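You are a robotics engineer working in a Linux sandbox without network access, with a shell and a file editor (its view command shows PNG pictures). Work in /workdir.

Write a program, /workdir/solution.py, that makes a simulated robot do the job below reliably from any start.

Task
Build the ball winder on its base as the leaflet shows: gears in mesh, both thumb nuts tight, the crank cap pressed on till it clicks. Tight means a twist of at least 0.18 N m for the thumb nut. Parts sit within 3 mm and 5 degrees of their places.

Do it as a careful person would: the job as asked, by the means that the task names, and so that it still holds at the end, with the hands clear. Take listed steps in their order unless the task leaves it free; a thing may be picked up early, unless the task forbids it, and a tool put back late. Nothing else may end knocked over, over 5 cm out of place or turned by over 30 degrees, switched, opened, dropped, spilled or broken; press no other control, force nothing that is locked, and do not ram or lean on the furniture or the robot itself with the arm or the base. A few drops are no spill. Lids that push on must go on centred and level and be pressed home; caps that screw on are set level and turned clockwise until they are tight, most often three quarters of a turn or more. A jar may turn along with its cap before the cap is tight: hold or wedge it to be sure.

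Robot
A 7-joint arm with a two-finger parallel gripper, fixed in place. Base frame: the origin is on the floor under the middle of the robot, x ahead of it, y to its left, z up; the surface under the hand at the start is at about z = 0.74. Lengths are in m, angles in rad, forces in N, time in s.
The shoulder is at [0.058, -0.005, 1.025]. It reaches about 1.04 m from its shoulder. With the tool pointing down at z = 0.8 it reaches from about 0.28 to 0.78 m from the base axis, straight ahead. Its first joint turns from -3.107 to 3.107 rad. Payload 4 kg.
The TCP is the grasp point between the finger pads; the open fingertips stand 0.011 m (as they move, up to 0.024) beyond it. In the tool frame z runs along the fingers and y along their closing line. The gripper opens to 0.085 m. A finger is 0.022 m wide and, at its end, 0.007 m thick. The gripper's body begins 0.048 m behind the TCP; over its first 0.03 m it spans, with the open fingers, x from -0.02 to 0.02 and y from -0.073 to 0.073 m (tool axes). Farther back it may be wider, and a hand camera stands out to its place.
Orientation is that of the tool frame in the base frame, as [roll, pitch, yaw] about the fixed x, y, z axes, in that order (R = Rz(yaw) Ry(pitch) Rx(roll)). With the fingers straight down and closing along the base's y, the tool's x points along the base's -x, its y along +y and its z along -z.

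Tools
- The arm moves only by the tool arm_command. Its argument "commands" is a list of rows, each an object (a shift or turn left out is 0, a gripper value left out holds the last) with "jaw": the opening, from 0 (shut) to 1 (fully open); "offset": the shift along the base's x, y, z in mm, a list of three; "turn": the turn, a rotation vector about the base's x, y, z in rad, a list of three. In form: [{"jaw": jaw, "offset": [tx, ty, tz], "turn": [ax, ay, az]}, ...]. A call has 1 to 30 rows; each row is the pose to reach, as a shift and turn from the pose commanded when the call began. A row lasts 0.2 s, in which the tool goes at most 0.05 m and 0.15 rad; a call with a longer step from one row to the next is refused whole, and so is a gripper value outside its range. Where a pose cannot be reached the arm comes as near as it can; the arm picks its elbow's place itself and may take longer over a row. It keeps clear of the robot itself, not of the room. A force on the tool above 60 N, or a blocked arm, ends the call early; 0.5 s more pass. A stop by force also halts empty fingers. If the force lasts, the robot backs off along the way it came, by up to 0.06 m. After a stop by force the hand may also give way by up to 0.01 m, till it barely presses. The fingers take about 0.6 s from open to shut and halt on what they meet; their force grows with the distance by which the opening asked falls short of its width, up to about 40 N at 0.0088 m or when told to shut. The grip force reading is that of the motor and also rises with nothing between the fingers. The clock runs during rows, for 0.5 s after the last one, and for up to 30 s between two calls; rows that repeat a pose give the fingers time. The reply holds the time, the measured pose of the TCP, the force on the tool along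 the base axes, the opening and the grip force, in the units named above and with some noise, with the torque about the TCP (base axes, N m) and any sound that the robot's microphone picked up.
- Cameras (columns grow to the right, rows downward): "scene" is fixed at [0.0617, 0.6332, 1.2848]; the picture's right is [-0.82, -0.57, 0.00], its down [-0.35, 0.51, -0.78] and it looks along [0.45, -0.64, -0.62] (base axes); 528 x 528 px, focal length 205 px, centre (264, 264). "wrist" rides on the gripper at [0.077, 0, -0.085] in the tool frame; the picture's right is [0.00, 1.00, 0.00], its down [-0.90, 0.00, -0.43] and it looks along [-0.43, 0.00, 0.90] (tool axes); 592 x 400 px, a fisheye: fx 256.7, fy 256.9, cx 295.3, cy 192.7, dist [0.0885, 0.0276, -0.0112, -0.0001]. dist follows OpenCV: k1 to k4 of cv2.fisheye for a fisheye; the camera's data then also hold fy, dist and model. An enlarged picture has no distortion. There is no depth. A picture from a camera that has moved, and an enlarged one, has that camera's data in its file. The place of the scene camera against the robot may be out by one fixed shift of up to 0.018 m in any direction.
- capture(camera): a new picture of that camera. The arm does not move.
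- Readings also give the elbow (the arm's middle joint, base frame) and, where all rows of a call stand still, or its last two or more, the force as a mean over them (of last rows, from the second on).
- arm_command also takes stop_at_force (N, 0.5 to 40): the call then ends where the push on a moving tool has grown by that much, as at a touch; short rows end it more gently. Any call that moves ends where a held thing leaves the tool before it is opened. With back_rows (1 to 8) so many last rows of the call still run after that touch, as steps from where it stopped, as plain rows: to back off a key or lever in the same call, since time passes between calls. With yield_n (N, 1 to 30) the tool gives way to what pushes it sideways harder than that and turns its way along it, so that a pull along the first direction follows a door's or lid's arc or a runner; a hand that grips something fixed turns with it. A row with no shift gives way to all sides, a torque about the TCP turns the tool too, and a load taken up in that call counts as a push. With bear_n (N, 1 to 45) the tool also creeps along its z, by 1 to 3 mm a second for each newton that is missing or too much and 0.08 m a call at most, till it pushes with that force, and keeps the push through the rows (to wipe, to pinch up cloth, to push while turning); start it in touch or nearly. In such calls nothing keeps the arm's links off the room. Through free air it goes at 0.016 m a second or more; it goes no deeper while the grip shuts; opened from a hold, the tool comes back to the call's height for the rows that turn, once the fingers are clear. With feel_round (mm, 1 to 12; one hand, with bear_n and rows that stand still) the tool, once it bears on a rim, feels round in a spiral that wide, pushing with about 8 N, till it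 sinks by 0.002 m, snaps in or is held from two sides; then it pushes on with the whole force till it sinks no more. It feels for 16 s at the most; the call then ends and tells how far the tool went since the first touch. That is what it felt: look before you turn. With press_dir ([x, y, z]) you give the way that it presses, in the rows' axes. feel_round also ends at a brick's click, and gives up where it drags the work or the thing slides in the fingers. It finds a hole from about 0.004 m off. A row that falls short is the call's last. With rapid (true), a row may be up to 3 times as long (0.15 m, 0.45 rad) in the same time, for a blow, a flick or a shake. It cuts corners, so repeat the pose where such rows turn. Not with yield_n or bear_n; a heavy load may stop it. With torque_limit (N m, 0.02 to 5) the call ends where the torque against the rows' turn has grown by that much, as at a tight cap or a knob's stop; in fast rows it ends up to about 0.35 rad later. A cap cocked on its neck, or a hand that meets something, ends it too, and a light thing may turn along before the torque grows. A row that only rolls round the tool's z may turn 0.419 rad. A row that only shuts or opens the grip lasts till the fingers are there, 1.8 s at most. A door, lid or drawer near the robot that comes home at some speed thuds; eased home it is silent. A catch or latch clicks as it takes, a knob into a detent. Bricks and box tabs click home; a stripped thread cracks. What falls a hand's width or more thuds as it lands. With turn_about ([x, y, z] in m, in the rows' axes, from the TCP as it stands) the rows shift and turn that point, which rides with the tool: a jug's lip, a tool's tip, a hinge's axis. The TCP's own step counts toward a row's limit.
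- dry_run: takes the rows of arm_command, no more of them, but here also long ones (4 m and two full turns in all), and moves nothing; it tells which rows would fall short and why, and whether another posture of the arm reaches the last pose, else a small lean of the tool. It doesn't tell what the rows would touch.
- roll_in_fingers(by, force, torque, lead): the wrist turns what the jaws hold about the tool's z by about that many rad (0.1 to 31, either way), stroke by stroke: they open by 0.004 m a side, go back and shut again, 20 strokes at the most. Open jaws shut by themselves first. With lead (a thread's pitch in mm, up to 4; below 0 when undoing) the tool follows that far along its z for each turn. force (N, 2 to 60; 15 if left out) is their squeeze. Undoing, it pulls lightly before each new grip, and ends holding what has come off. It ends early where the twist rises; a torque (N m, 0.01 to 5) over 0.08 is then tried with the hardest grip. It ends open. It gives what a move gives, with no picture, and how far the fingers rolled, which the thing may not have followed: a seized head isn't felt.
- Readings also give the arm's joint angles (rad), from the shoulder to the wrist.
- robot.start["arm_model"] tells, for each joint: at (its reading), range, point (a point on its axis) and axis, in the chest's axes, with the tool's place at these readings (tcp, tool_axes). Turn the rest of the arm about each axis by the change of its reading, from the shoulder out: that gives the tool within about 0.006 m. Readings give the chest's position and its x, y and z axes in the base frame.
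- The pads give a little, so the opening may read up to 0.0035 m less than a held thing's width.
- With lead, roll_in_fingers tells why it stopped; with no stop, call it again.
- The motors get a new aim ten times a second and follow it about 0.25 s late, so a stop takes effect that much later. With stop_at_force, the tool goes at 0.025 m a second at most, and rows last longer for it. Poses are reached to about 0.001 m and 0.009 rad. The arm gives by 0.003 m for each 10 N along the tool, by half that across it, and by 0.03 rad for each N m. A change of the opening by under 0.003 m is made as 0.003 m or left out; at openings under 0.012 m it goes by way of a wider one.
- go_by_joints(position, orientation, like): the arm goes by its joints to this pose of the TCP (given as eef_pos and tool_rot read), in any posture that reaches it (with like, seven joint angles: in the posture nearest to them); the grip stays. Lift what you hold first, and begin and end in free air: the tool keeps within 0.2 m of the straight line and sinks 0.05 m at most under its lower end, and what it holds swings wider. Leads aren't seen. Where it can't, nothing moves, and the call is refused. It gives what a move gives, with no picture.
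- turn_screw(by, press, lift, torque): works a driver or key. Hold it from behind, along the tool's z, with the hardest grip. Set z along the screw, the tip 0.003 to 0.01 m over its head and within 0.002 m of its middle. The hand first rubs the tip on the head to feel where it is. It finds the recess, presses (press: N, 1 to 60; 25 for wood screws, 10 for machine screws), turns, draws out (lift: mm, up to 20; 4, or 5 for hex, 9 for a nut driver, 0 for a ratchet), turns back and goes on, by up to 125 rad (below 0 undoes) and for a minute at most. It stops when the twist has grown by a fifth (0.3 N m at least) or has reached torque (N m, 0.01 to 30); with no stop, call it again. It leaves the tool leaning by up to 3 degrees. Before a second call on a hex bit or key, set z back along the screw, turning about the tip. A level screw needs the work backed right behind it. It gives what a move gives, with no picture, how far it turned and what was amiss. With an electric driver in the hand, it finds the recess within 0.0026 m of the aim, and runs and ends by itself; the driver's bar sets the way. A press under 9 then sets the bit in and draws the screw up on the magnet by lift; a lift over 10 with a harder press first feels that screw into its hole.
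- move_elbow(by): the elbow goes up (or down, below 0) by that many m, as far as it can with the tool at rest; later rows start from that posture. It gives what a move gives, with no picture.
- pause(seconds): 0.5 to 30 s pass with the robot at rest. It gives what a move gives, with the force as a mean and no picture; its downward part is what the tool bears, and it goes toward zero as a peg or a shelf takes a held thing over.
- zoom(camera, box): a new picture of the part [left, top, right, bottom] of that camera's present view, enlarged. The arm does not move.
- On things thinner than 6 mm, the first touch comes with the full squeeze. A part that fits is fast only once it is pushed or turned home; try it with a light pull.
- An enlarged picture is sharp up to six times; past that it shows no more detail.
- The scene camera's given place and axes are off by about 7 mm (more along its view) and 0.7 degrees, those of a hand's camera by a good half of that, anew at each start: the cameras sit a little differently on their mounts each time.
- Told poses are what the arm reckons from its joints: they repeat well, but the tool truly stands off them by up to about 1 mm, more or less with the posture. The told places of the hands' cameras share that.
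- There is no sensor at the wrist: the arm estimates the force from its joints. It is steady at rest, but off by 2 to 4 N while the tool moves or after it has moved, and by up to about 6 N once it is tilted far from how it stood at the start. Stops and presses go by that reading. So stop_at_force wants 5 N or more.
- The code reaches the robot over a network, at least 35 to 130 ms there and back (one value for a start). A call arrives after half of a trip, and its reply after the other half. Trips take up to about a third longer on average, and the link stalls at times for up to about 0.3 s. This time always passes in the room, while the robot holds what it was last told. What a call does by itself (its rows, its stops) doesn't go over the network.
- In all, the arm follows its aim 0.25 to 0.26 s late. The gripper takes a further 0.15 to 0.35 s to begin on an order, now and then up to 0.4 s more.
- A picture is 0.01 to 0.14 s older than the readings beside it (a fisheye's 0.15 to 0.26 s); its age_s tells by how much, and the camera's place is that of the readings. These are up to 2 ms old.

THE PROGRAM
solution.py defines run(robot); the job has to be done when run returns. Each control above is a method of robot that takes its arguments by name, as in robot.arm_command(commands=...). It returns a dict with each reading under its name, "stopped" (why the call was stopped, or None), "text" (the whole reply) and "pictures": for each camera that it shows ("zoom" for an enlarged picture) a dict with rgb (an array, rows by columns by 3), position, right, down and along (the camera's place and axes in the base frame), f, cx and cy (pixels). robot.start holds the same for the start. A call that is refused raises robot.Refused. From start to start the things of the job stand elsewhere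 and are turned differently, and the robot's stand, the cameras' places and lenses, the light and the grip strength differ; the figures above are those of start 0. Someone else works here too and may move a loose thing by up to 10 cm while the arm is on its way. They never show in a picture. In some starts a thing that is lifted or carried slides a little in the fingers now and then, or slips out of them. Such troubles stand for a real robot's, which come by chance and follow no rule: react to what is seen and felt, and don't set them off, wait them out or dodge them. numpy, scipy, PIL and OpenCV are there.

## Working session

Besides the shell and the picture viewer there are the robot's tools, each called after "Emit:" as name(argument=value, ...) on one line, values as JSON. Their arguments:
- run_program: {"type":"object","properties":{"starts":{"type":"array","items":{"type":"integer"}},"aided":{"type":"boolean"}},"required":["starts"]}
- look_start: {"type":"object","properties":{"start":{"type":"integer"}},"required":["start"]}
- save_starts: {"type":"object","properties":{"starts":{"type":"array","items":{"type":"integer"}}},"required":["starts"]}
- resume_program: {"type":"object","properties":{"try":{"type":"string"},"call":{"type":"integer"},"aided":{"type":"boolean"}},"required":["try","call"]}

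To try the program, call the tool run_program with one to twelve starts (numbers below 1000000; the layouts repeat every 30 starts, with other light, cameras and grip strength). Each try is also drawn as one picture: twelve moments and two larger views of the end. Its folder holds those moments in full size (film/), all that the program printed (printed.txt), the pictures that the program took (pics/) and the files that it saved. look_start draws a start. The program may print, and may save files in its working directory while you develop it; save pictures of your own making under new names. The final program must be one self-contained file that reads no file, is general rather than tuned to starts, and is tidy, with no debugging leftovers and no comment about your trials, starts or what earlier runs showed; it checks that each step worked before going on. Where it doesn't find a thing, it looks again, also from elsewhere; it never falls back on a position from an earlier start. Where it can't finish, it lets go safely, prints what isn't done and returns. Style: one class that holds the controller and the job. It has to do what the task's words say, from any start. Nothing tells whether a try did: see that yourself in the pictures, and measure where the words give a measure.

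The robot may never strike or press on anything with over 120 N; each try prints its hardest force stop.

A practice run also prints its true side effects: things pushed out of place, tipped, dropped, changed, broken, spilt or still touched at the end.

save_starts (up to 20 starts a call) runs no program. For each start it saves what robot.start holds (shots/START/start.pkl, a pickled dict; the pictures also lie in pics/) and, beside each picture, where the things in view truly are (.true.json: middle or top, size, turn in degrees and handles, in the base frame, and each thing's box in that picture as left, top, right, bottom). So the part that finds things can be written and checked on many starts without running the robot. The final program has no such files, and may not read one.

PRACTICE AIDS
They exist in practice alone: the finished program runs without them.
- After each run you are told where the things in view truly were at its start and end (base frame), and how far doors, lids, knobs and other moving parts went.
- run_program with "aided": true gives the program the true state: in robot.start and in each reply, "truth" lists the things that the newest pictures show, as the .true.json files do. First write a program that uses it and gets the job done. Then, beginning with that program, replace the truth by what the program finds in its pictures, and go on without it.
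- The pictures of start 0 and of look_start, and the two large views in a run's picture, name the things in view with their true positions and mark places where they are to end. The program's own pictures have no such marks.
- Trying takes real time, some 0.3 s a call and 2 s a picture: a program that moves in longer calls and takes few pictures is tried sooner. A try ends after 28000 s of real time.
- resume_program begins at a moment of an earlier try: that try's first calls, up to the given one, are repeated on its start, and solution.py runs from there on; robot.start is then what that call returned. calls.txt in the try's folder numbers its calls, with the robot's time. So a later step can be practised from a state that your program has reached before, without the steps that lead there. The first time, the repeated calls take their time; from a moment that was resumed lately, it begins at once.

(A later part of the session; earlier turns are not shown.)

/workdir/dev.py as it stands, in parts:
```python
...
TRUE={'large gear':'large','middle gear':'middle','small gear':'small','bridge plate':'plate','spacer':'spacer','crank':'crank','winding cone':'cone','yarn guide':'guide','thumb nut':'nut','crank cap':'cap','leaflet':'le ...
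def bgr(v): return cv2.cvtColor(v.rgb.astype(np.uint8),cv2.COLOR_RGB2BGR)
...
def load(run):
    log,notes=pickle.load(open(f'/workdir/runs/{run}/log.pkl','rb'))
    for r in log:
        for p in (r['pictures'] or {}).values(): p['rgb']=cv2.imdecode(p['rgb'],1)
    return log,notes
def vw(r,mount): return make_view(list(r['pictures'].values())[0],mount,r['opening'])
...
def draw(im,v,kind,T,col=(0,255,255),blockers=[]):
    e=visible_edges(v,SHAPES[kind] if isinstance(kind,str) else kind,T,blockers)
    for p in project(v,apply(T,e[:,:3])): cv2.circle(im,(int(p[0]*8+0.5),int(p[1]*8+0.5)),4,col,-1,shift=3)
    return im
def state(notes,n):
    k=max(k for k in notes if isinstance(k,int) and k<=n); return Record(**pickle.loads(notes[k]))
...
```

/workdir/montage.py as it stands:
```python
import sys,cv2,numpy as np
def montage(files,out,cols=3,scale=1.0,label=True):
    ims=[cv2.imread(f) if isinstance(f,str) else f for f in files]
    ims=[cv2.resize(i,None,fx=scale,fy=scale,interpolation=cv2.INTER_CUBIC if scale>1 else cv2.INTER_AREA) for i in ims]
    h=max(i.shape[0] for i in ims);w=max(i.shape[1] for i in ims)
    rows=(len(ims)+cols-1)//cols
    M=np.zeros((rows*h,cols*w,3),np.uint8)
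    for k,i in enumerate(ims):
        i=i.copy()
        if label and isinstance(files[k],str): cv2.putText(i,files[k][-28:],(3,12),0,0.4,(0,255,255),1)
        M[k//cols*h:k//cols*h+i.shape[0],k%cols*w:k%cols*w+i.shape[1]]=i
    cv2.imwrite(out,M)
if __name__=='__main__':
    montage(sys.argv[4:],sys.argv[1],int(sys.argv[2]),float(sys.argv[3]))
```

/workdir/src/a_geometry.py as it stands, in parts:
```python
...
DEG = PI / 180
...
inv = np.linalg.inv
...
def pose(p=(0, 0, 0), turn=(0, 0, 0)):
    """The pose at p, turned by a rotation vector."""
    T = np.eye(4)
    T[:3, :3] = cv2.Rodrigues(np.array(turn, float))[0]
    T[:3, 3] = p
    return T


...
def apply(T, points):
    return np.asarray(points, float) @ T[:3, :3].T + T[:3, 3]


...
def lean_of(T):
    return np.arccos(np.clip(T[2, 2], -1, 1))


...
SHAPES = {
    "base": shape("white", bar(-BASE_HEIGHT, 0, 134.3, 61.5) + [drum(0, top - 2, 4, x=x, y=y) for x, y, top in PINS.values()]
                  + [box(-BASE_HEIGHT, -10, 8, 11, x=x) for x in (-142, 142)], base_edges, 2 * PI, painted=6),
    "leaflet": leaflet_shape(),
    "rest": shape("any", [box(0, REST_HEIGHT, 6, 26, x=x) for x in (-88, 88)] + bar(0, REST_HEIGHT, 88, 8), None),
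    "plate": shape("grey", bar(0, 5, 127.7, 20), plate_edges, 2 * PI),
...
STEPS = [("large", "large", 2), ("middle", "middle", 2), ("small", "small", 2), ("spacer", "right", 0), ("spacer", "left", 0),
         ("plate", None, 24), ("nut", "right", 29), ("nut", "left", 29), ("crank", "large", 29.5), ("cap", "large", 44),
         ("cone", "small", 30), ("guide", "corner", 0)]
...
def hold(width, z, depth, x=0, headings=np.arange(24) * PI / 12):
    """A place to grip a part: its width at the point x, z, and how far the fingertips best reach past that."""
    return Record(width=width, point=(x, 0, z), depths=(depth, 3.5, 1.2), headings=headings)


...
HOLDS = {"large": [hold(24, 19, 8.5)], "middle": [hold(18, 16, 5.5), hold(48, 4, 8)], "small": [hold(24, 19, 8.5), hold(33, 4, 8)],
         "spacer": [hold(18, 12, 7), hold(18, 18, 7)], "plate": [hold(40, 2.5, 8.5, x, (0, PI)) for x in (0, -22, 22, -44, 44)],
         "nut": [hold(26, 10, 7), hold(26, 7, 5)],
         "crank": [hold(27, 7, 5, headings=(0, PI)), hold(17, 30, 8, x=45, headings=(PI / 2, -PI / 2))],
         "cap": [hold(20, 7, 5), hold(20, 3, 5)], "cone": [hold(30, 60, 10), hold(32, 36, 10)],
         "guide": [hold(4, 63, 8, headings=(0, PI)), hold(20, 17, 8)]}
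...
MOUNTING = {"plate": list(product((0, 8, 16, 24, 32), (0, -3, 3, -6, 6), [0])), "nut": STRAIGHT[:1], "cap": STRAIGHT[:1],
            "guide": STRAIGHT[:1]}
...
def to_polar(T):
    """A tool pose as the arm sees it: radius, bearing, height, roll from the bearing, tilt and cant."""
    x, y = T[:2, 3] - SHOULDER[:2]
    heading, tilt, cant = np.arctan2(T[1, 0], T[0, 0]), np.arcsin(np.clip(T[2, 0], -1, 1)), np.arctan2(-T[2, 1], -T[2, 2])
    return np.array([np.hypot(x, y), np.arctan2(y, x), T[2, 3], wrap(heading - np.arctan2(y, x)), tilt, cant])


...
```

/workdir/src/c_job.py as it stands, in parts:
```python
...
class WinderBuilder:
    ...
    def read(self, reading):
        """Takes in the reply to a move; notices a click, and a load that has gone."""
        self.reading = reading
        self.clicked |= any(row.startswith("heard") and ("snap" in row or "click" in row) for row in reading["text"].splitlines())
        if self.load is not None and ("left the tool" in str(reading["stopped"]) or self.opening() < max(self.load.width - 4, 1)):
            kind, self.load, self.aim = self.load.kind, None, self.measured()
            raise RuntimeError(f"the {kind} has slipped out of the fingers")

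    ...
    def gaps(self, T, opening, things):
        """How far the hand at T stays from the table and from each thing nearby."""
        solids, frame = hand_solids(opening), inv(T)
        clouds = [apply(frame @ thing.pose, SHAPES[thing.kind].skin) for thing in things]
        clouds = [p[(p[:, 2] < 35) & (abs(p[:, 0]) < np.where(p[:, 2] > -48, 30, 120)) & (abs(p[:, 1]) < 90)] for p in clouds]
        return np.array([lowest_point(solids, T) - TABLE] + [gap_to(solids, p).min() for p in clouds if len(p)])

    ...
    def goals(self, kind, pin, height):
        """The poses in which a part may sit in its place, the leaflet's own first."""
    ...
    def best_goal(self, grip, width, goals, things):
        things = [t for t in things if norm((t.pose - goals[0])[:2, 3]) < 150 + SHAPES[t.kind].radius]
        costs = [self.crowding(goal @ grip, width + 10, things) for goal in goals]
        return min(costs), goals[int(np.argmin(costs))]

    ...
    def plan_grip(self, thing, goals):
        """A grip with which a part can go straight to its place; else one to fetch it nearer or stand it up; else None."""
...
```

Emit:
run_program(starts=[32,36,31,35,37,39,26,19], aided=true)

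```text
start 32: the program ran to its end; ended at 1494 s after 633 calls; force stops 0; side effects: none; picture: runs/032_start32/film.png
truly, at the start (base frame, m): large gear middle [0.546, -0.054, 0.76], turned 55.0 degrees; middle gear middle [0.652, -0.155, 0.75], turned 171.0 degrees; small gear middle [0.496, -0.24, 0.76], turned -77.0 degrees; bridge plate middle [0.745, -0.25, 0.754], turned -107.0 degrees; spacer middle [0.406, -0.626, 0.752], turned 59.0 degrees; spacer middle [0.323, -0.473, 0.752], turned 96.0 degrees; crank middle [0.605, -0.486, 0.764], turned 19.0 degrees; winding cone middle [0.464, -0.578, 0.784], turned -166.0 degrees; yarn guide middle [0.211, -0.684, 0.791], turned -99.0 degrees; thumb nut middle [0.23, -0.583, 0.747], turned 108.0 degrees; thumb nut middle [0.197, -0.795, 0.747], turned -158.0 degrees; crank cap middle [0.349, -0.612, 0.748], turned -21.0 degrees; plate rest middle [0.745, -0.25, 0.746], turned -107.0 degrees
truly, at the end (base frame, m): large gear middle [0.452, -0.446, 0.779], turned 38.0 degrees; middle gear middle [0.497, -0.401, 0.768], turned -110.0 degrees; bridge plate middle [0.485, -0.414, 0.782], turned -135.0 degrees; crank middle [0.44, -0.429, 0.809], turned 128.0 degrees; winding cone middle [0.524, -0.374, 0.83], turned -126.0 degrees; yarn guide middle [0.601, -0.364, 0.807], turned -135.0 degrees; thumb nut middle [0.403, -0.495, 0.792], turned 108.0 degrees; thumb nut middle [0.566, -0.332, 0.792], turned -118.0 degrees; crank cap middle [0.452, -0.446, 0.808], turned -6.0 degrees; leaflet middle [0.712, -0.586, 0.873], turned -135.0 degrees; plate rest middle [0.787, -0.161, 0.746], turned -117.0 degrees
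Mishap: the fingers did not close on the nut
Mishap: the nut has slipped out of the fingers
Mishap: there is no room to grip the nut
Mishap: the nut has slipped out of the fingers
Mishap: the guide has slid in the fingers
Mishap: the guide has slid in the fingers
Mishap: the guide has slipped out of the fingers
Mishap: the guide has slid in the fingers
The ball winder is built.
cpu 278 calls 633 time 1494.5

start 36: the program ran to its end; ended at 1014 s after 438 calls; force stops 0; side effects: none; picture: runs/032_start36/film.png
truly, at the start (base frame, m): large gear middle [0.558, 0.463, 0.76], turned -86.0 degrees; middle gear middle [0.448, 0.331, 0.75], turned -163.0 degrees; small gear middle [0.475, 0.176, 0.76], turned 15.0 degrees; bridge plate middle [0.679, 0.361, 0.754], turned -85.0 degrees; spacer middle [0.843, -0.295, 0.752], turned -144.0 degrees; crank middle [0.527, -0.094, 0.764], turned 130.0 degrees; winding cone middle [0.793, -0.371, 0.784], turned 106.0 degrees; yarn guide middle [0.572, -0.249, 0.791], turned -75.0 degrees; thumb nut middle [0.5, 0.081, 0.747], turned -30.0 degrees; thumb nut middle [0.565, -0.303, 0.747], turned 26.0 degrees; crank cap middle [0.503, -0.204, 0.748], turned -74.0 degrees
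truly, at the end (base frame, m): large gear middle [0.635, 0.005, 0.779], turned -90.0 degrees; middle gear middle [0.635, 0.068, 0.768], turned -118.0 degrees; bridge plate middle [0.636, 0.05, 0.782], turned -90.0 degrees; spacer middle [0.635, 0.165, 0.768], turned -68.0 degrees; crank middle [0.614, 0.006, 0.809], turned -180.0 degrees; winding cone middle [0.635, 0.105, 0.83], turned 173.0 degrees; yarn guide middle [0.682, 0.168, 0.807], turned -90.0 degrees; thumb nut middle [0.635, -0.065, 0.792], turned -60.0 degrees; thumb nut middle [0.635, 0.165, 0.792], turned 91.0 degrees; crank cap middle [0.635, 0.005, 0.808], turned -74.0 degrees; plate rest middle [0.678, 0.361, 0.746], turned -85.0 degrees; leaflet middle [0.926, 0.062, 0.873], turned -90.0 degrees
The ball winder is built.
cpu 187 calls 438 time 1013.6

start 31: the program ran to its end; ended at 1077 s after 473 calls; force stops 0; side effects: none; picture: runs/032_start31/film.png
truly, at the start (base frame, m): large gear middle [0.61, 0.438, 0.76], turned 107.0 degrees; middle gear middle [0.476, 0.372, 0.75], turned 72.0 degrees; small gear middle [0.465, 0.225, 0.76], turned -11.0 degrees; bridge plate middle [0.737, 0.355, 0.754], turned -86.0 degrees; spacer middle [0.508, 0.073, 0.752], turned -99.0 degrees; spacer middle [0.498, 0.115, 0.752], turned -40.0 degrees; crank middle [0.542, -0.173, 0.764], turned 2.0 degrees; winding cone middle [0.733, 0.049, 0.784], turned 70.0 degrees; yarn guide middle [0.751, -0.158, 0.791], turned -119.0 degrees; thumb nut middle [0.756, -0.247, 0.747], turned 150.0 degrees; thumb nut middle [0.766, 0.155, 0.747], turned 116.0 degrees; crank cap middle [0.399, -0.079, 0.748], turned 151.0 degrees; plate rest middle [0.737, 0.355, 0.746], turned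 -86.0 degrees
truly, at the end (base frame, m): large gear middle [0.635, 0.105, 0.779], turned 91.0 degrees; middle gear middle [0.635, 0.168, 0.768], turned 121.0 degrees; bridge plate middle [0.635, 0.151, 0.782], turned -90.0 degrees; spacer middle [0.635, 0.266, 0.768], turned -68.0 degrees; crank middle [0.614, 0.105, 0.809], turned -179.0 degrees; winding cone middle [0.635, 0.206, 0.83], turned 152.0 degrees; yarn guide middle [0.682, 0.269, 0.807], turned -90.0 degrees; thumb nut middle [0.635, 0.265, 0.792], turned -176.0 degrees; thumb nut middle [0.635, 0.035, 0.792], turned 79.0 degrees; crank cap middle [0.635, 0.105, 0.808], turned 165.0 degrees; plate rest middle [0.738, 0.355, 0.746], turned -86.0 degrees; leaflet middle [0.932, 0.154, 0.873], turned -90.0 degrees
Mishap: the fingers did not close on the middle
The ball winder is built.
cpu 224 calls 473 time 1076.5

start 35: the program ran to its end; ended at 1226 s after 517 calls; force stops 0; side effects: none; picture: runs/032_start35/film.png
truly, at the start (base frame, m): large gear middle [0.561, 0.136, 0.76], turned 3.0 degrees; middle gear middle [0.373, 0.197, 0.75], turned 41.0 degrees; small gear middle [0.398, 0.016, 0.76], turned -61.0 degrees; bridge plate middle [0.728, 0.157, 0.754], turned -93.0 degrees; spacer middle [0.375, -0.458, 0.752], turned 131.0 degrees; spacer middle [0.486, -0.098, 0.752], turned -177.0 degrees; crank middle [0.713, -0.03, 0.764], turned 80.0 degrees; winding cone middle [0.485, -0.255, 0.784], turned 174.0 degrees; yarn guide middle [0.613, -0.486, 0.791], turned -92.0 degrees; thumb nut middle [0.638, -0.305, 0.747], turned 16.0 degrees; thumb nut middle [0.707, -0.382, 0.747], turned 103.0 degrees; crank cap middle [0.406, -0.152, 0.748], turned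 156.0 degrees
truly, at the end (base frame, m): large gear middle [0.585, -0.145, 0.778], turned -3.0 degrees; middle gear middle [0.585, -0.082, 0.768], turned -96.0 degrees; bridge plate middle [0.585, -0.101, 0.782], turned -90.0 degrees; spacer middle [0.586, 0.015, 0.768], turned -123.0 degrees; crank middle [0.563, -0.144, 0.809], turned 177.0 degrees; winding cone middle [0.585, -0.044, 0.83], turned -152.0 degrees; yarn guide middle [0.632, 0.018, 0.807], turned -90.0 degrees; thumb nut middle [0.585, -0.215, 0.792], turned 6.0 degrees; thumb nut middle [0.585, 0.015, 0.792], turned 124.0 degrees; crank cap middle [0.585, -0.145, 0.808], turned -158.0 degrees; plate rest middle [0.728, 0.157, 0.746], turned -93.0 degrees; leaflet middle [0.884, -0.1, 0.873], turned -90.0 degrees
Mishap: the small has slid in the fingers
Mishap: the fingers did not close on the spacer
Mishap: the nut has slipped out of the fingers
Mishap: the cone has slid in the fingers
The ball winder is built.
cpu 276 calls 517 time 1225.9

start 37: the program ran to its end; ended at 1192 s after 502 calls; force stops 0; side effects: none; picture: runs/032_start37/film.png
truly, at the start (base frame, m): large gear middle [0.567, 0.43, 0.76], turned 87.0 degrees; middle gear middle [0.744, 0.519, 0.75], turned -31.0 degrees; small gear middle [0.458, 0.54, 0.76], turned -14.0 degrees; bridge plate middle [0.692, 0.281, 0.754], turned -92.0 degrees; spacer middle [0.51, -0.172, 0.752], turned -56.0 degrees; spacer middle [0.425, -0.207, 0.752], turned 137.0 degrees; crank middle [0.597, -0.364, 0.764], turned -128.0 degrees; winding cone middle [0.778, -0.298, 0.784], turned 170.0 degrees; yarn guide middle [0.677, -0.302, 0.791], turned -117.0 degrees; thumb nut middle [0.681, -0.02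, 0.747], turned -68.0 degrees; thumb nut middle [0.693, -0.223, 0.747], turned -19.0 degrees; crank cap middle [0.474, 0.158, 0.748], turned -66.0 degrees
truly, at the end (base frame, m): large gear middle [0.585, 0.055, 0.779], turned 73.0 degrees; middle gear middle [0.585, 0.118, 0.768], turned 51.0 degrees; bridge plate middle [0.586, 0.101, 0.782], turned -90.0 degrees; crank middle [0.565, 0.061, 0.809], turned 163.0 degrees; winding cone middle [0.586, 0.155, 0.83], turned -105.0 degrees; yarn guide middle [0.632, 0.218, 0.807], turned -90.0 degrees; thumb nut middle [0.585, -0.015, 0.792], turned -95.0 degrees; thumb nut middle [0.585, 0.215, 0.792], turned 40.0 degrees; crank cap middle [0.585, 0.055, 0.808], turned -80.0 degrees; plate rest middle [0.691, 0.281, 0.746], turned -92.0 degrees; leaflet middle [0.864, 0.104, 0.873], turned -91.0 degrees
Mishap: the crank does not go home
Mishap: the cone has slipped out of the fingers
The ball winder is built.
cpu 217 calls 502 time 1191.6

start 39: the program ran to its end; ended at 952 s after 400 calls; force stops 0; side effects: none; picture: runs/032_start39/film.png
truly, at the start (base frame, m): large gear middle [0.468, 0.173, 0.76], turned -12.0 degrees; middle gear middle [0.446, 0.493, 0.75], turned 67.0 degrees; small gear middle [0.774, 0.466, 0.76], turned -120.0 degrees; bridge plate middle [0.612, 0.467, 0.754], turned -116.0 degrees; spacer middle [0.483, 0.053, 0.752], turned -107.0 degrees; spacer middle [0.451, -0.092, 0.752], turned 143.0 degrees; crank middle [0.801, -0.126, 0.764], turned 154.0 degrees; winding cone middle [0.414, -0.239, 0.784], turned 162.0 degrees; yarn guide middle [0.613, -0.229, 0.791], turned -84.0 degrees; thumb nut middle [0.477, -0.01, 0.747], turned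 -132.0 degrees; thumb nut middle [0.537, -0.069, 0.747], turned 127.0 degrees; crank cap middle [0.65, -0.116, 0.748], turned 130.0 degrees
truly, at the end (base frame, m): large gear middle [0.585, 0.105, 0.779], turned 0.0 degrees; middle gear middle [0.585, 0.168, 0.768], turned 81.0 degrees; bridge plate middle [0.585, 0.15, 0.782], turned -90.0 degrees; spacer middle [0.585, 0.266, 0.768], turned -64.0 degrees; crank middle [0.564, 0.105, 0.809], turned 180.0 degrees; winding cone middle [0.585, 0.206, 0.83], turned -153.0 degrees; yarn guide middle [0.632, 0.268, 0.807], turned -90.0 degrees; thumb nut middle [0.585, 0.035, 0.792], turned -152.0 degrees; thumb nut middle [0.585, 0.265, 0.792], turned 133.0 degrees; crank cap middle [0.585, 0.105, 0.808], turned 147.0 degrees; leaflet middle [0.867, 0.174, 0.873], turned -87.0 degrees; plate rest middle [0.612, 0.467, 0.746], turned -116.0 degrees
The ball winder is built.
cpu 204 calls 400 time 951.5

start 26: the program ran to its end; ended at 1177 s after 512 calls; force stops 0; side effects: none; picture: runs/032_start26/film.png
truly, at the start (base frame, m): large gear middle [0.544, 0.305, 0.76], turned -113.0 degrees; middle gear middle [0.415, 0.086, 0.75], turned -17.0 degrees; small gear middle [0.575, 0.522, 0.76], turned -43.0 degrees; bridge plate middle [0.753, 0.388, 0.754], turned -82.0 degrees; spacer middle [0.703, -0.145, 0.752], turned -111.0 degrees; spacer middle [0.648, -0.115, 0.752], turned 40.0 degrees; crank middle [0.577, -0.357, 0.764], turned -9.0 degrees; winding cone middle [0.557, -0.119, 0.784], turned 13.0 degrees; yarn guide middle [0.765, -0.165, 0.791], turned -85.0 degrees; thumb nut middle [0.722, 0.005, 0.747], turned 61.0 degrees; thumb nut middle [0.549, 0.113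, 0.747], turned -46.0 degrees; crank cap middle [0.515, -0.001, 0.748], turned -167.0 degrees
truly, at the end (base frame, m): large gear middle [0.635, 0.055, 0.779], turned 173.0 degrees; middle gear middle [0.635, 0.118, 0.768], turned 56.0 degrees; bridge plate middle [0.635, 0.101, 0.782], turned -90.0 degrees; crank middle [0.614, 0.058, 0.809], turned 173.0 degrees; winding cone middle [0.635, 0.156, 0.83], turned 66.0 degrees; yarn guide middle [0.682, 0.218, 0.807], turned 90.0 degrees; thumb nut middle [0.635, 0.215, 0.792], turned 62.0 degrees; thumb nut middle [0.635, -0.015, 0.792], turned -88.0 degrees; crank cap middle [0.635, 0.055, 0.808], turned -166.0 degrees; leaflet middle [0.916, 0.12, 0.873], turned -92.0 degrees; plate rest middle [0.751, 0.468, 0.746], turned -89.0 degrees
Mishap: the fingers did not close on the nut
Mishap: the guide has slid in the fingers
The ball winder is built.
cpu 234 calls 512 time 1176.8

start 19: the program ran to its end; ended at 1024 s after 439 calls; force stops 0; side effects: none; picture: runs/032_start19/film.png
truly, at the start (base frame, m): large gear middle [0.515, 0.023, 0.76], turned -83.0 degrees; middle gear middle [0.536, 0.281, 0.75], turned 100.0 degrees; small gear middle [0.498, 0.178, 0.76], turned 83.0 degrees; bridge plate middle [0.697, 0.189, 0.754], turned -62.0 degrees; spacer middle [0.785, -0.064, 0.752], turned 53.0 degrees; spacer middle [0.568, -0.491, 0.752], turned 110.0 degrees; crank middle [0.735, -0.179, 0.764], turned 178.0 degrees; winding cone middle [0.495, -0.214, 0.784], turned -56.0 degrees; yarn guide middle [0.743, -0.292, 0.791], turned -85.0 degrees; thumb nut middle [0.618, -0.366, 0.747], turned 156.0 degrees; thumb nut middle [0.51, -0.121, 0.747], turned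 -147.0 degrees; crank cap middle [0.884, -0.478, 0.748], turned -124.0 degrees; plate rest middle [0.697, 0.189, 0.746], turned -62.0 degrees
truly, at the end (base frame, m): large gear middle [0.635, -0.095, 0.779], turned -89.0 degrees; middle gear middle [0.635, -0.032, 0.768], turned -21.0 degrees; bridge plate middle [0.636, -0.051, 0.782], turned -90.0 degrees; spacer middle [0.636, 0.065, 0.768], turned -159.0 degrees; crank middle [0.614, -0.096, 0.809], turned -179.0 degrees; winding cone middle [0.635, 0.005, 0.83], turned -26.0 degrees; yarn guide middle [0.682, 0.068, 0.807], turned -90.0 degrees; thumb nut middle [0.635, 0.065, 0.792], turned 167.0 degrees; thumb nut middle [0.635, -0.165, 0.792], turned -163.0 degrees; crank cap middle [0.635, -0.095, 0.808], turned -109.0 degrees; plate rest middle [0.697, 0.189, 0.746], turned -62.0 degrees; leaflet middle [0.924, -0.04, 0.873], turned -91.0 degrees
Mishap: the fingers did not close on the large
The ball winder is built.
cpu 213 calls 439 time 1023.7
```

```bash
cd /workdir && python brief.py 032 | cut -c1-150; sed -n '/== crank/,/== cap/p' runs/032_start37/say.txt | grep -v ' fit ' | sed -E 's/ +/ /g' | cut -c1-150 | head -60
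```

```text
##### 032_start19
-- large large 2
[39] TROUBLE the fingers did not close on the large
[51] measured large 0.93 [520.83 112.22 740.11] 0 6 TRUE large [520, 112, 760] 0
[52] take large [474 13 774 -22 0 0 ] 36 True 0
[66] confirm large 0.84 [ 0.31 -0.05 0.29] 0.1
last step guide corner 0
##### 032_start26
-- nut right 29
[179] TROUBLE the fingers did not close on the nut
[191] measured nut 0.84 [480.48 137.48 740.01] 2 6 TRUE nut [480, 138, 747] 0
[192] take nut [442 18 770 2 0 0 ] 38 True 26
[272] confirm nut 0.86 [-0. -0.09 -0.09] -1.9
-- nut left 29
[280] measured nut 0.82 [722.05 4.29 740.61] 3 23 TRUE nut [722, 5, 747] 0
[281] take nut [661 0 770 -7 0 -0 ] 38 True 26
[359] confirm nut 0.91 [-0.03 -0.03 -0.49] -2.3
-- crank large 29.5
[368] measured crank 0.79 [ 557.74 -353.4 739.44] 1 -9 TRUE crank [577, -357, 764] 0
[369] take crank [650 -33 786 -65 -0 -0 ] 29 False 48
[374] put down crank 0 [603 -23 786 -5 0 -0 ]
[381] take crank [600 -28 769 -91 0 -0 ] 39 True 41
[396] confirm crank 0.51 [-0.3 0.05 -0.1 ] -0.5
-- guide corner 0
[460] TROUBLE the guide has slid in the fingers
[460] put down guide 0 [680 29 818 0 19 -0 ]
[477] measured guide 0.81 [682.51 360.77 750.35] 90 50 TRUE guide [638, 338, 749] 90
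[477] take guide [689 30 770 5 49 -11] 32 False 148
[482] put down guide 0 [680 31 770 88 -40 -0 ]
[495] measured guide 0.85 [649.95 337.88 740.63] 0 -42 TRUE guide [650, 338, 791] 0
[496] take guide [679 29 819 -68 -0 -0 ] 16 True 3
[510] confirm guide 0.8 [ 0.38 -0.08 1.23] -4.9
last step guide corner 0
##### 032_start31
-- middle middle 2
[61] TROUBLE the fingers did not close on the middle
[73] measured middle 0.88 [419.73 436.77 740.8 ] 0 9 TRUE middle [420, 437, 750] 0
[74] take middle [565 50 774 -26 -0 -0 ] 30 True 3
[88] confirm middle 0.89 [0.4 0.35 0.71] 0.3
last step guide corner 0
##### 032_start32
-- nut right 29
[159] TROUBLE the fingers did not close on the nut
[171] measured nut 0.92 [ 232.24 -640.79 740.38] 1 13 TRUE nut [233, -640, 747] 0
[172] take nut [663 -74 772 -2 0 0 ] 38 True 52
[249] confirm nut 0.9 [ 0.27 -0.34 1.09] -0.5
-- nut left 29
[257] measured nut 0.92 [ 196.15 -794.82 740.26] 0 -15 TRUE nut [197, -795, 747] 0
[258] take nut [801 -80 769 4 15 -0 ] 38 False 47
[263] put down nut 0 [634 -70 769 -4 15 0 ]
[264] TROUBLE the nut has slipped out of the fingers
[276] measured nut 0.85 [ 207.18 -792.12 753.22] 88 10 TRUE nut [216, -791, 753] 90
[276] TROUBLE there is no room to grip the nut
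[288] measured nut 0.84 [ 206.9 -792.1 753.39] 89 -10 TRUE nut [216, -791, 753] 90
[288] take nut [799 -78 775 85 0 -15 ] 38 False 447
[293] put down nut 90 [521 -19 775 79 0 -0 ]
[294] TROUBLE the nut has slipped out of the fingers
[306] measured nut 0.87 [ 236.21 -781.93 755.66] 179 139 TRUE nut [237, -782, 747] 180
[306] take nut [793 -76 768 -52 50 0] 38 False 509
[311] put down nut 90 [522 -18 767 78 -40 -0 ]
[325] measured nut 0.84 [ 547.55 -181.9 753.17] 89 -3 TRUE nut [544, -187, 753] 90
[325] take nut [518 -22 772 -98 -34 -3] 38 False 139
[330] put down nut 0 [485 -23 764 38 55 -0 ]
[339] joints [0.192, 0.785, 1.026, 1.58, 2.435, -1.189, -2.555] [-0.372, 0.422, 0.026, 1.47, -0.005, 1.253, 0.005]
[347] measured nut 0.9 [ 523.48 -190.06 740.26] 0 4 TRUE nut [524, -189, 747] 0
[348] take nut [500 -22 770 -3 0 0 ] 38 True 26
[426] confirm nut 0.87 [0.29 0.13 0.73] -2.5
-- guide corner 0
[498] TROUBLE the guide has slid in the fingers
[498] put down guide 0 [619 -20 819 5 17 -0 ]
[515] measured guide 0.83 [ 670.15 -221.7 750.15] 90 8 TRUE guide [623, -203, 749] 90
[515] take guide [620 -19 768 -1 50 1] 32 False 99
[520] put down guide 0 [623 -18 768 78 -40 -0 ]
[533] measured guide 0.86 [ 641.16 -216.78 740.99] 0 32 TRUE guide [641, -216, 791] 0
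[534] take guide [619 -20 819 -73 0 0 ] 16 True 3
[541] TROUBLE the guide has slid in the fingers
[541] put down guide 0 [617 -20 818 5 18 0 ]
[542] TROUBLE the guide has slipped out of the fingers
[555] measured guide 0.82 [ 693.56 -255.15 749.62] 91 -14 TRUE guide [651, -228, 749] 90
[555] take guide [653 -21 769 -6 50 -4] 32 False 123
[560] put down guide 0 [623 -18 770 78 -40 -0 ]
[573] measured guide 0.88 [ 641.37 -215.93 740.73] 0 -1 TRUE guide [642, -215, 791] 0
[574] take guide [620 -20 819 53 -0 -0 ] 16 True 2
[581] TROUBLE the guide has slid in the fingers
[581] put down guide 0 [613 -20 815 5 19 0 ]
[598] measured guide 0.82 [ 665.46 -205.12 749.97] 89 10 TRUE guide [621, -182, 749] 90
[598] take guide [609 -18 770 -1 49 -9] 32 False 136
[603] put down guide 0 [626 -20 770 -69 -40 -0 ]
[616] measured guide 0.85 [ 649.29 -194.25 741.22] 0 17 TRUE guide [649, -193, 791] 0
[617] take guide [619 -18 819 37 0 -0 ] 16 True 1
[631] confirm guide 0.84 [ 0.31 -0.47 0.53] -0.2
last step guide corner 0
##### 032_start35
-- small small 2
[87] TROUBLE the small has slid in the fingers
[87] put down small 0 [500 15 788 0 -0 0 ]
[103] measured small 0.86 [542.99 130.89 740.76] 0 -52 TRUE small [544, 131, 760] 0
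[104] take small [500 15 774 -6 -0 0 ] 36 True 8
[118] confirm small 0.83 [0.28 0.32 0.6 ] -0.3
-- spacer right 0
[125] TROUBLE the fingers did not close on the spacer
[137] measured cap 0.79 [ 405.23 -152.03 741.19] 1 -9 TRUE cap [406, -152, 748] 0
[146] measured spacer 0.87 [ 374.57 -458.24 740.5 ] 0 20 TRUE spacer [375, -458, 752] 0
[147] take spacer [555 -55 772 0 -0 0 ] 30 True 22
[165] confirm spacer 0.93 [ 0.41 -0.04 -0.79] -0.0
-- spacer left 0
[173] measured spacer 0.69 [444.81 -21.86 740.57] 1 -38 TRUE spacer [445, -22, 752] 0
[174] take spacer [384 -3 772 -4 -0 0 ] 30 True 22
[188] confirm spacer 0.83 [ 0.36 -0.06 -0.51] -0.0
-- nut left 29
[315] TROUBLE the nut has slipped out of the fingers
[328] measured nut 0.91 [ 644.37 -348.3 740.11] 2 -4 TRUE nut [645, -348, 747] 0
[329] take nut [679 -30 770 -3 0 0 ] 38 True 26
[406] confirm nut 0.91 [-0.01 0.03 -0.18] -2.5
-- cone small 30
[452] TROUBLE the cone has slid in the fingers
[452] put down cone 0 [399 -20 841 5 18 -0 ]
[468] measured cone 0.92 [ 429.11 -142.4 740.56] 0 30 TRUE cone [430, -142, 784] 0
[469] take cone [395 -21 813 6 -0 0 ] 42 True 0
[485] confirm cone 0.83 [-0.02 0.16 0.06] -0.0
last step guide corner 0
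##### 032_start36
last step guide corner 0
##### 032_start37
-- crank large 29.5
[358] TROUBLE the crank does not go home
[358] put down crank 0 [584 -13 777 -1 -20 -0 ]
[376] measured crank 0.79 [ 619.85 -130.87 740.37] 1 165 TRUE crank [601, -126, 764] 0
[377] take crank [574 -13 769 -1 -0 0 ] 39 True 36
[401] confirm crank 0.61 [0.08 0.03 1.02] -0.5
-- cone small 30
[441] TROUBLE the cone has slipped out of the fingers
[453] measured cone 0.88 [ 470.17 -109.76 740.97] 0 64 TRUE cone [471, -110, 784] 0
[454] take cone [424 -14 813 3 -0 -0 ] 42 True 0
[482] confirm cone 0.84 [ 0.71 -0.19 0.43] 0.0
last step guide corner 0
##### 032_start39
last step guide corner 0
[320] == crank large 29.5
[323] examine crank [0.79] [ 608.86 -348.43 740. ] -127.9 moved [ 0.19 -0.92]
[323] take crank [650.12 -32.41 769.77 84.48 -0. 0. ] 39.0 True 68
[327] width 26.9 41.6
[328] held 0.91 [-0.27 -0.24 29.84] planned [ 0. -0. 29.77] turn [-0.06 0.37 0.02]
[328] goal [527.45 5.94 815.39 -6.02 -0.37 0.06]
[331] load 0.91 0.24 [ 0.48 -0.17 -0. ] 0.2
[331] slid? 0.49 [ 8.89 -0.12 7.08] [-0.03 20.08 0.16]
[331] sight 0.76 [-0.06 0.5 0. ]
[331] align [ 4.86 0.06 -5.06] [ 0.14 350.39 2.84]
[333] load 0.49 0.42 [-0.12 0.22 0.05] -0.2
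[333] sight 0.78 [0.69 0.37 0. ]
[333] align [0.13 0.74 0.5 ] [3.72 3.83 7.85]
[335] lower 12.1 [0.2, -1.4, 3.2] stopped in row 13: the force o
[337] lower 12.1 [0.5, -0.1, 1.8] stopped in row 4: the force on
[339] lower 12.1 [0.1, -0.8, 2.0] stopped in row 6: the force on
[341] lower 11.7 [0.9, -2.0, 2.3] stopped in row 6: the force on
[343] lower 11.6 [-0.1, -0.7, 1.1] stopped in row 7: the force on
[345] lower 11.6 [0.7, 0.3, 2.0] stopped in row 6: the force on
[347] lower 11.6 [0.5, -0.7, 1.7] stopped in row 6: the force on
[349] lower 11.6 [1.5, -1.2, 2.1] stopped in row 6: the force on
[351] lower 11.5 [0.4, -0.7, 1.4] stopped in row 7: the force on
[353] lower 11.9 [-1.2, -0.7, 1.5] stopped in row 6: the force on
[355] lower 11.5 [0.0, 0.0, 1.5] stopped in row 7: the force on
[357] lower 11.5 [0.4, -1.8, 1.4] stopped in row 5: the force on
[358] TROUBLE the crank does not go home
[358] put down crank 0 [584.95 -13.23 777.63 -1.36 -20.45 -0. ]
[360] lower -1.3 [0.2, 0.1, 1.7] 
[368] recovered [('crank', [625.0, -133.0], 0.99), ('cone', [778.0, -298.0], 0.95), ('guide', [677.0, -302.0], 0.88), ('cap', [473.0, 159.0], 0.63)]
[376] measure crank [ 604.38 -127.08 748. ]
[376] measured crank 0.79 [ 619.85 -130.87 740.37] 1 165
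[377] examine crank [0.78] [ 619.68 -130.76 740. ] 164.9 moved [-0.22 0.17]
[377] take crank [574.75 -13.15 769.77 -1.91 -0. 0. ] 39.0 True 36
[381] width 26.9 41.4
[382] held 0.91 [ 0.22 -0.25 29.71] planned [ 0. -0. 29.77] turn [ 0. -0. 0.21]
[382] goal [526.77 5.95 815.27 -5.84 0. -0. ]
[384] load 0.91 0.89 [ 0.09 -0.03 -0. ] 0.1
[384] sight 0.77 [0.23 0.41 0. ]
[384] align [ -0.14 0.15 -12.19] [-0.6 -4.67 2.66]
[386] load 0.91 0.85 [ 0.06 -0.07 0. ] 0.1
[386] sight 0.76 [0.16 0.48 0. ]
[386] align [ 0.76 0.08 -0.01] [ 0.45 8.16 -7.35]
[388] lower 1.8 [1.0, 0.1, 2.3] stopped in row 19: the force o
[390] lower 1.6 [-2.2, 0.4, 9.8] 
[392] lower 1.7 [-1.3, -1.7, 11.2] 
[394] lower 1.6 [-5.0, -1.0, 18.4] 
[396] lower 1.5 [-5.6, -0.8, 17.5] 
[398] lower 0.6 [-4.3, -1.6, 22.8] 
[401] sight 0.75 [0.18 0.26 0. ]
[401] confirm crank 0.61 [0.08 0.03 1.02] -0.5
[401] == cap large 44
```

View /workdir/start0/pics/000_scene.png

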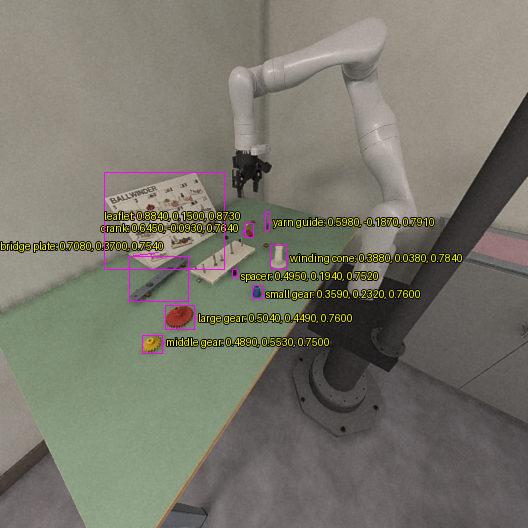

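```bash
cd /workdir && grep -h -B1 'slid?' runs/032*/say.txt | grep -v '^--' | paste - - | sed -E 's/ +/ /g' | cut -c1-150; python - <<'E'
from dev import *
ims=[]
for run,c,k in (('032_start32',498,'guide'),('032_start32',541,'guide'),('032_start32',581,'guide'),('032_start26',460,'guide'),('032_start37',331,'crank'),('032_start35',452,'cone')):
    log,n=load(run); v=vw(log[c-1],n['mount']); s=state(n,c); im=np.clip(bgr(v)*1.2,0,255).astype(np.uint8)
    T=v.tool@s.load.hold; draw(im,v,k,T); ims.append(im)
    tr=[t for t in log[c-1]['truth'] if TRUE.get(t['name'])==k][0]
    print(run,c,'true centre in tool',apply(inv(v.tool),np.array(tr['centre'])*1000),'tilt',tr['tilt'],'est',apply(s.load.hold,(20*(k=='crank'),0,SHAPES[k].height/2)),round(lean_of(T)/DEG),'grip',log[c-2]['grip_force'],[ (t['tilt']) for r in log[c-5:c] for t in r.get('truth',[]) if TRUE.get(t['name'])==k])
montage(ims,'/tmp/m.png',3,0.65)
E
```

```text
[146] load 0.94 0.85 [ 0.01 -0. -0. ] 0.0	[146] slid? 0.87 [-0.11 -0.02 0.24] [ 0.04 0.15 -0. ]
[167] load 0.9 0.8 [-0.03 -0.01 -0. ] -0.0	[167] slid? 0.85 [-0.12 -0.01 0.09] [0. 0.15 0.01]
[131] load 0.87 0.76 [-0.1 0.03 -0. ] 0.0	[131] slid? 0.82 [-0.59 0.04 0.74] [0.07 0. 0. ]
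[389] load 0.79 0.69 [0.04 0.02 0. ] -0.2	[389] slid? 0.74 [ 0.71 -0.08 -0.81] [0.22 0.57 0.12]
[460] load 0.71 0.33 [ 0.24 -0.19 -0. ] 0.0	[460] slid? 0.47 [-25.83 -0.15 -5.88] [ -0.1 -19.23 0.02]
[100] load 0.92 0.4 [ 0.05 -0.04 0. ] 0.0	[100] slid? 0.91 [ 0.35 -0.03 -3.31] [0.04 0.01 0. ]
[457] load 0.94 0.86 [-0.01 0.02 -0. ] 0.0	[457] slid? 0.87 [ 0.19 0.02 -0.4 ] [-0.04 -0.39 -0. ]
[474] load 0.79 0.32 [-0.02 -0.04 0. ] -0.0	[474] slid? 0.91 [ 0.15 -0.1 3.19] [ 0.11 -0.07 -0. ]
[498] load 0.79 0.3 [-0.14 -0.08 -0. ] -0.0	[498] slid? 0.47 [-23.4 0.07 -3.85] [ -0.08 -17.62 0.01]
[541] load 0.74 0.46 [ 0.09 0.1 -0. ] 0.0	[541] slid? 0.63 [-23.23 0.06 -4.67] [ 0.02 -18.76 -0. ]
[581] load 0.77 0.29 [-0.24 -0.27 0. ] -0.0	[581] slid? 0.48 [-19.21 0.06 -6.86] [ 0.07 -19.37 -0.01]
[46] load 0.89 0.57 [ 0.84 -0.04 -0. ] -2.8	[46] slid? 0.91 [ 0.01 -0.02 1.2 ] [-0.02 -0.05 3.08]
[63] load 0.92 0.75 [0. 0.01 0. ] 4.1	[63] slid? 0.76 [ 0.13 -0.03 -0.23] [ 0.08 -0.09 -3.99]
[65] load 0.92 0.76 [-0. 0.01 0. ] -0.2	[65] slid? 0.77 [-0.09 -0.01 0. ] [ 0.05 -0.21 0.19]
[87] load 0.92 0.19 [-0.09 0.03 0. ] 64.3	[87] slid? 0.54 [ 0.11 0.05 13.99] [-0.08 0.69 0.44]
[199] load 0.84 0.71 [ 0.05 -0.01 -0. ] 0.0	[199] slid? 0.72 [ 0.04 -0.01 0. ] [ 0.03 0.06 -0.01]
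[201] load 0.84 0.72 [0. 0.02 0. ] 0.0	[201] slid? 0.72 [-0.04 0.01 0.02] [ 0.03 0.07 -0.01]
[418] load 0.97 0.89 [-0.01 -0.03 0. ] 0.0	[418] slid? 0.93 [ 0.46 -0.02 -0.54] [ 0.1 -0.07 0.04]
[452] load 0.91 0.18 [-0.32 0.1 0. ] 0.0	[452] slid? 0.46 [-31.43 -0.03 22.74] [ -0.06 -18.33 0.01]
[157] load 0.85 0.73 [ 0.14 -0. 0. ] -0.0	[157] slid? 0.71 [ 0.15 -0.02 0.06] [-0.01 -0.25 0.02]
[151] load 0.93 0.76 [0.12 0.02 0. ] 0.0	[151] slid? 0.8 [0.02 0.01 0.09] [ 0.02 0.07 -0.01]
[153] load 0.93 0.81 [-0.01 0. 0. ] -0.0	[153] slid? 0.83 [-0.15 -0.01 0.13] [0.02 0.08 0.01]
[331] load 0.91 0.24 [ 0.48 -0.17 -0. ] 0.2	[331] slid? 0.49 [ 8.89 -0.12 7.08] [-0.03 20.08 0.16]
[145] load 0.83 0.67 [-0.09 0.07 -0.01] -0.0	[145] slid? 0.67 [0.52 0.12 0.08] [ 0.03 -0.68 0.06]
[147] load 0.83 0.7 [ 0.11 -0.01 0.01] -0.0	[147] slid? 0.64 [ 0.37 -0.01 0.02] [-0.01 -0.24 -0.01]
[336] load 0.97 0.87 [-0.04 -0.08 -0. ] 0.2	[336] slid? 0.95 [ 0.35 -0.02 -0.45] [ 0.17 -0.01 -0.04]
[353] load 0.92 0.81 [-0.08 -0.04 0. ] 0.0	[353] slid? 0.87 [-0.08 -0.03 -0.15] [ 0.03 -0.85 -0. ]
032_start32 498 true centre in tool [ 1.51  0.25 58.97] tilt 12 est [-8.13  0.1  28.02] 17 grip 25.2 [0, 0, 2, 12, 12]
032_start32 541 true centre in tool [-20.16 -10.73  58.04] tilt 13 est [-6.89  0.15 27.35] 19 grip 25.5 [0, 0, 0, 13, 13]
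032_start32 581 true centre in tool [ 2.78 -4.54 57.86] tilt 7 est [-2.68  0.21 25.64] 19 grip 26.3 [0, 0, 0, 7, 7]
032_start26 460 true centre in tool [ 3.69  1.26 58.9 ] tilt 9 est [-9.81 -0.19 26.95] 19 grip 22.9 [0, 0, 0, 9, 9]
032_start37 331 true centre in tool [-22.89  -0.1   24.86] tilt 25 est [-18.5   -0.47  21.42] 20 grip 41.9 [0, 0, 25, 25, 25]
032_start35 452 true centre in tool [-20.99   0.72  54.77] tilt 24 est [-17.35   0.04  54.9 ] 18 grip 24.5 [0, 0, 0, 24, 24]
```

View /tmp/m.png

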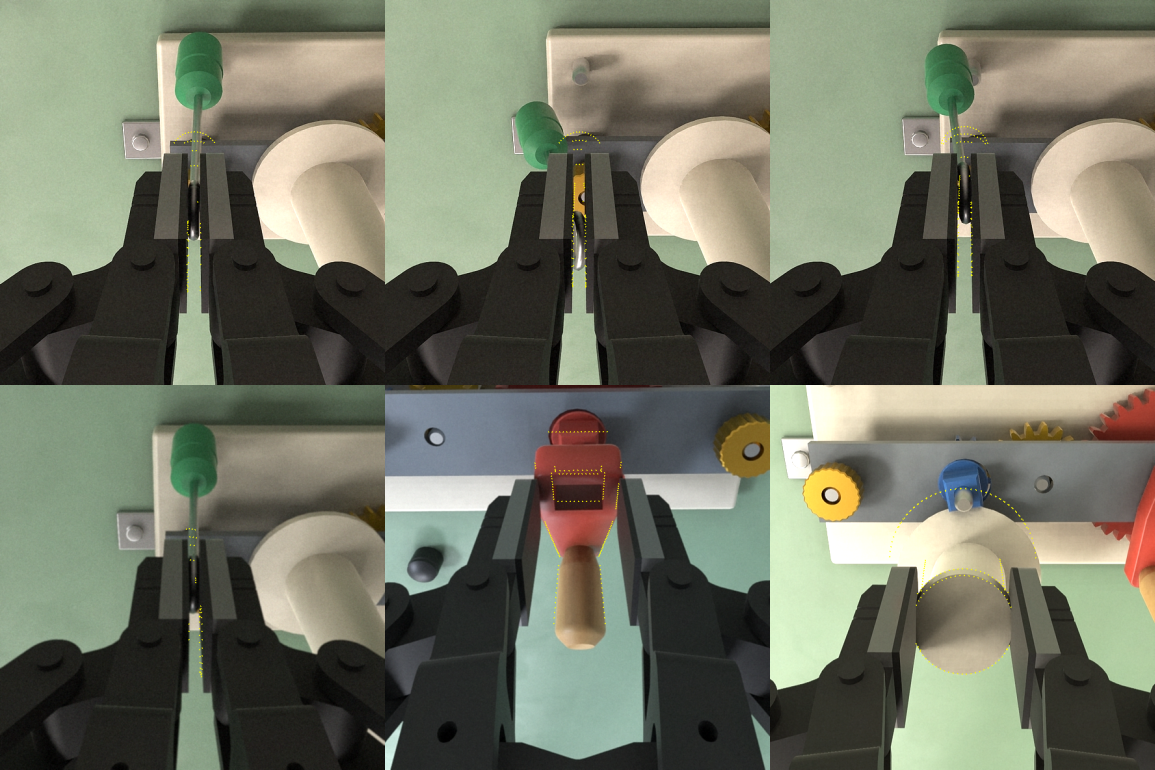

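```bash
cd /workdir && cat > /tmp/g8.py <<'E'
from dev import *
import re,sys
exec(open('/workdir/src/c_job.py').read())
say=lambda *a: None
HOLDS['guide']=[hold(19,25,7)]
MOUNTING['guide']=list(product((25,-25,32,-32),[0],[0]))
for d in sorted(sum([glob.glob(f'/workdir/runs/{a}*') for a in sys.argv[1:]],[])):
    run=d.split('/')[-1]; log,n=load(run); txt=open(d+'/say.txt').read()
    m=re.search(r'\[(\d+)\] take guide',txt)
    if not m: continue
    s=state(n,int(m.group(1))); w=WinderBuilder.__new__(WinderBuilder); vars(w).update(vars(s))
    th=[t for t in w.loose if t.kind=='guide'][0]; goals=w.goals(*STEPS[-1]); t0=time.time()
    p=w.plan_grip(th,goals)
    if not p or not p.direct: print(run,'none',to_polar(th.pose)[:2].round(1)); continue
    others=[t for t in w.fixed+w.loose if t is not th]
    c,g=w.best_goal(p.grip,p.width,goals,others)
    f=lambda T:(to_polar(T)/[1,DEG,1,DEG,DEG,DEG]).round().astype(int).tolist()
    print(run,round(p.cost),f(th.pose@p.grip),f(g@p.grip),w.gaps(g@p.grip,p.width+10,others).min().round(1),round(time.time()-t0,1))
E
python /tmp/g8.py 029 030 032; python - <<'E'
from dev import *
for run,c in (('032_start32',498),('032_start32',541),('032_start32',581),('032_start26',460),('032_start19',433)):
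    log,n=load(run); print([(r['gripper_width'],r['grip_force']) for r in log[c-6:c] if 'gripper_width' in r])
E
```

```text
029_start21 none [661.2  -0.2]
029_start22 55 [643, -37, 781, 63, -25, 0] [590, 12, 797, 18, -25, 0] 5.5 0.6
029_start23 none [750.9  -0.4]
029_start24 none [610.5  -0.1]
029_start25 113 [650, -12, 781, -43, 25, 0] [636, 25, 797, 125, 25, 0] 2.9 0.9
029_start27 none [644.6  -0.2]
030_start28 100 [646, -43, 781, -15, 25, 0] [578, 1, 797, 149, 25, 0] 2.5 0.7
030_start29 none [771.8  -0.6]
030_start31 none [708.4  -0.2]
030_start33 none [735.3  -0.3]
030_start34 25 [548, -31, 781, 15, -25, 0] [591, 11, 797, -26, -25, 0] 6.6 0.3
030_start36 none [569.6  -0.5]
030_start38 none [585.   -0.1]
032_start19 none [742.1  -0.4]
032_start26 none [723.9  -0.2]
032_start31 none [708.5  -0.2]
032_start32 none [701.1  -1.4]
032_start35 94 [728, -41, 781, 12, 25, 0] [578, 1, 797, 149, 25, 0] 2.6 0.5
032_start36 none [569.8  -0.5]
032_start37 111 [679, -26, 784, -31, 25, 0] [617, 20, 800, 130, 25, 0] 3.2 1.4
032_start39 90 [590, -22, 781, -2, 25, 0] [636, 25, 797, 125, 25, 0] 2.4 0.4
[(0.0159, 0.0), (0.0041, 25.2), (0.0041, 25.0), (0.0041, 25.2)]
[(0.0159, 0.1), (0.0159, 0.1), (0.0041, 24.9), (0.0049, 25.5)]
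[(0.0159, 0.0), (0.0159, 0.0), (0.0041, 24.4), (0.0049, 26.3)]
[(0.0157, 0.0), (0.0157, 0.0), (0.004, 21.9), (0.004, 22.9)]
[(0.0041, 23.2), (0.0041, 23.2), (0.0041, 23.3)]
```

```bash
cd /workdir && ls *.py; grep -l RESUME *.py; cat mkres*.py 2>/dev/null; grep -E 'examine guide|take guide' runs/032_start32/say.txt | cut -c1-100
```

```text
brief.py
dev.py
lib0.py
m_base.py
m_base2.py
m_col.py
m_fing.py
m_parts.py
m_parts2.py
mkdrill.py
mkres.py
montage.py
slips.py
solution.py
t1.py
t2.py
t_any.py
t_find.py
t_lay.py
t_mount.py
t_sur.py
vis.py
mkres.py
solution.py
import sys,pickle,base64,os
run,n=sys.argv[1],int(sys.argv[2]); code=sys.stdin.read() if len(sys.argv)>3 else 'self.build()'
os.system('/workdir/mk.sh')
notes=pickle.load(open(f'/workdir/runs/{run}/log.pkl','rb'))[1]
open('/workdir/solution.py','a').write(f"RESUME={base64.b64encode(notes[n])!r}\nRESUME_CODE={code!r}\n")
[490] examine guide [0.86] [ 209.25 -685.07  740.  ] 169.5 moved [ 0.16 -0.69]
[490] take guide [701.14 -77.71 819.38  67.19   0.    -0.  ] 16.0 True 3
[515] take guide [620.57 -19.98 768.69  -1.91  50.41   1.84] 32.0 False 99
[534] examine guide [0.78] [ 640.85 -216.76  740.  ] 86.5 moved [-0.33  0.01]
[534] take guide [619.98 -20.46 819.38 -73.06   0.     0.  ] 16.0 True 3
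[555] take guide [653.24 -21.39 769.55  -6.75  50.44  -4.62] 32.0 False 123
[574] examine guide [0.76] [ 641.25 -215.8   740.  ] 33.4 moved [-0.09  0.09]
[574] take guide [620.01 -20.37 819.38  53.78  -0.    -0.  ] 16.0 True 2
[598] take guide [609.79 -18.14 770.35  -1.13  49.12  -9.26] 32.0 False 136
[617] examine guide [0.84] [ 648.61 -194.42  740.  ] 19.1 moved [-0.61 -0.01]
[617] take guide [619.89 -18.28 819.38  37.38   0.    -0.  ] 16.0 True 1
```

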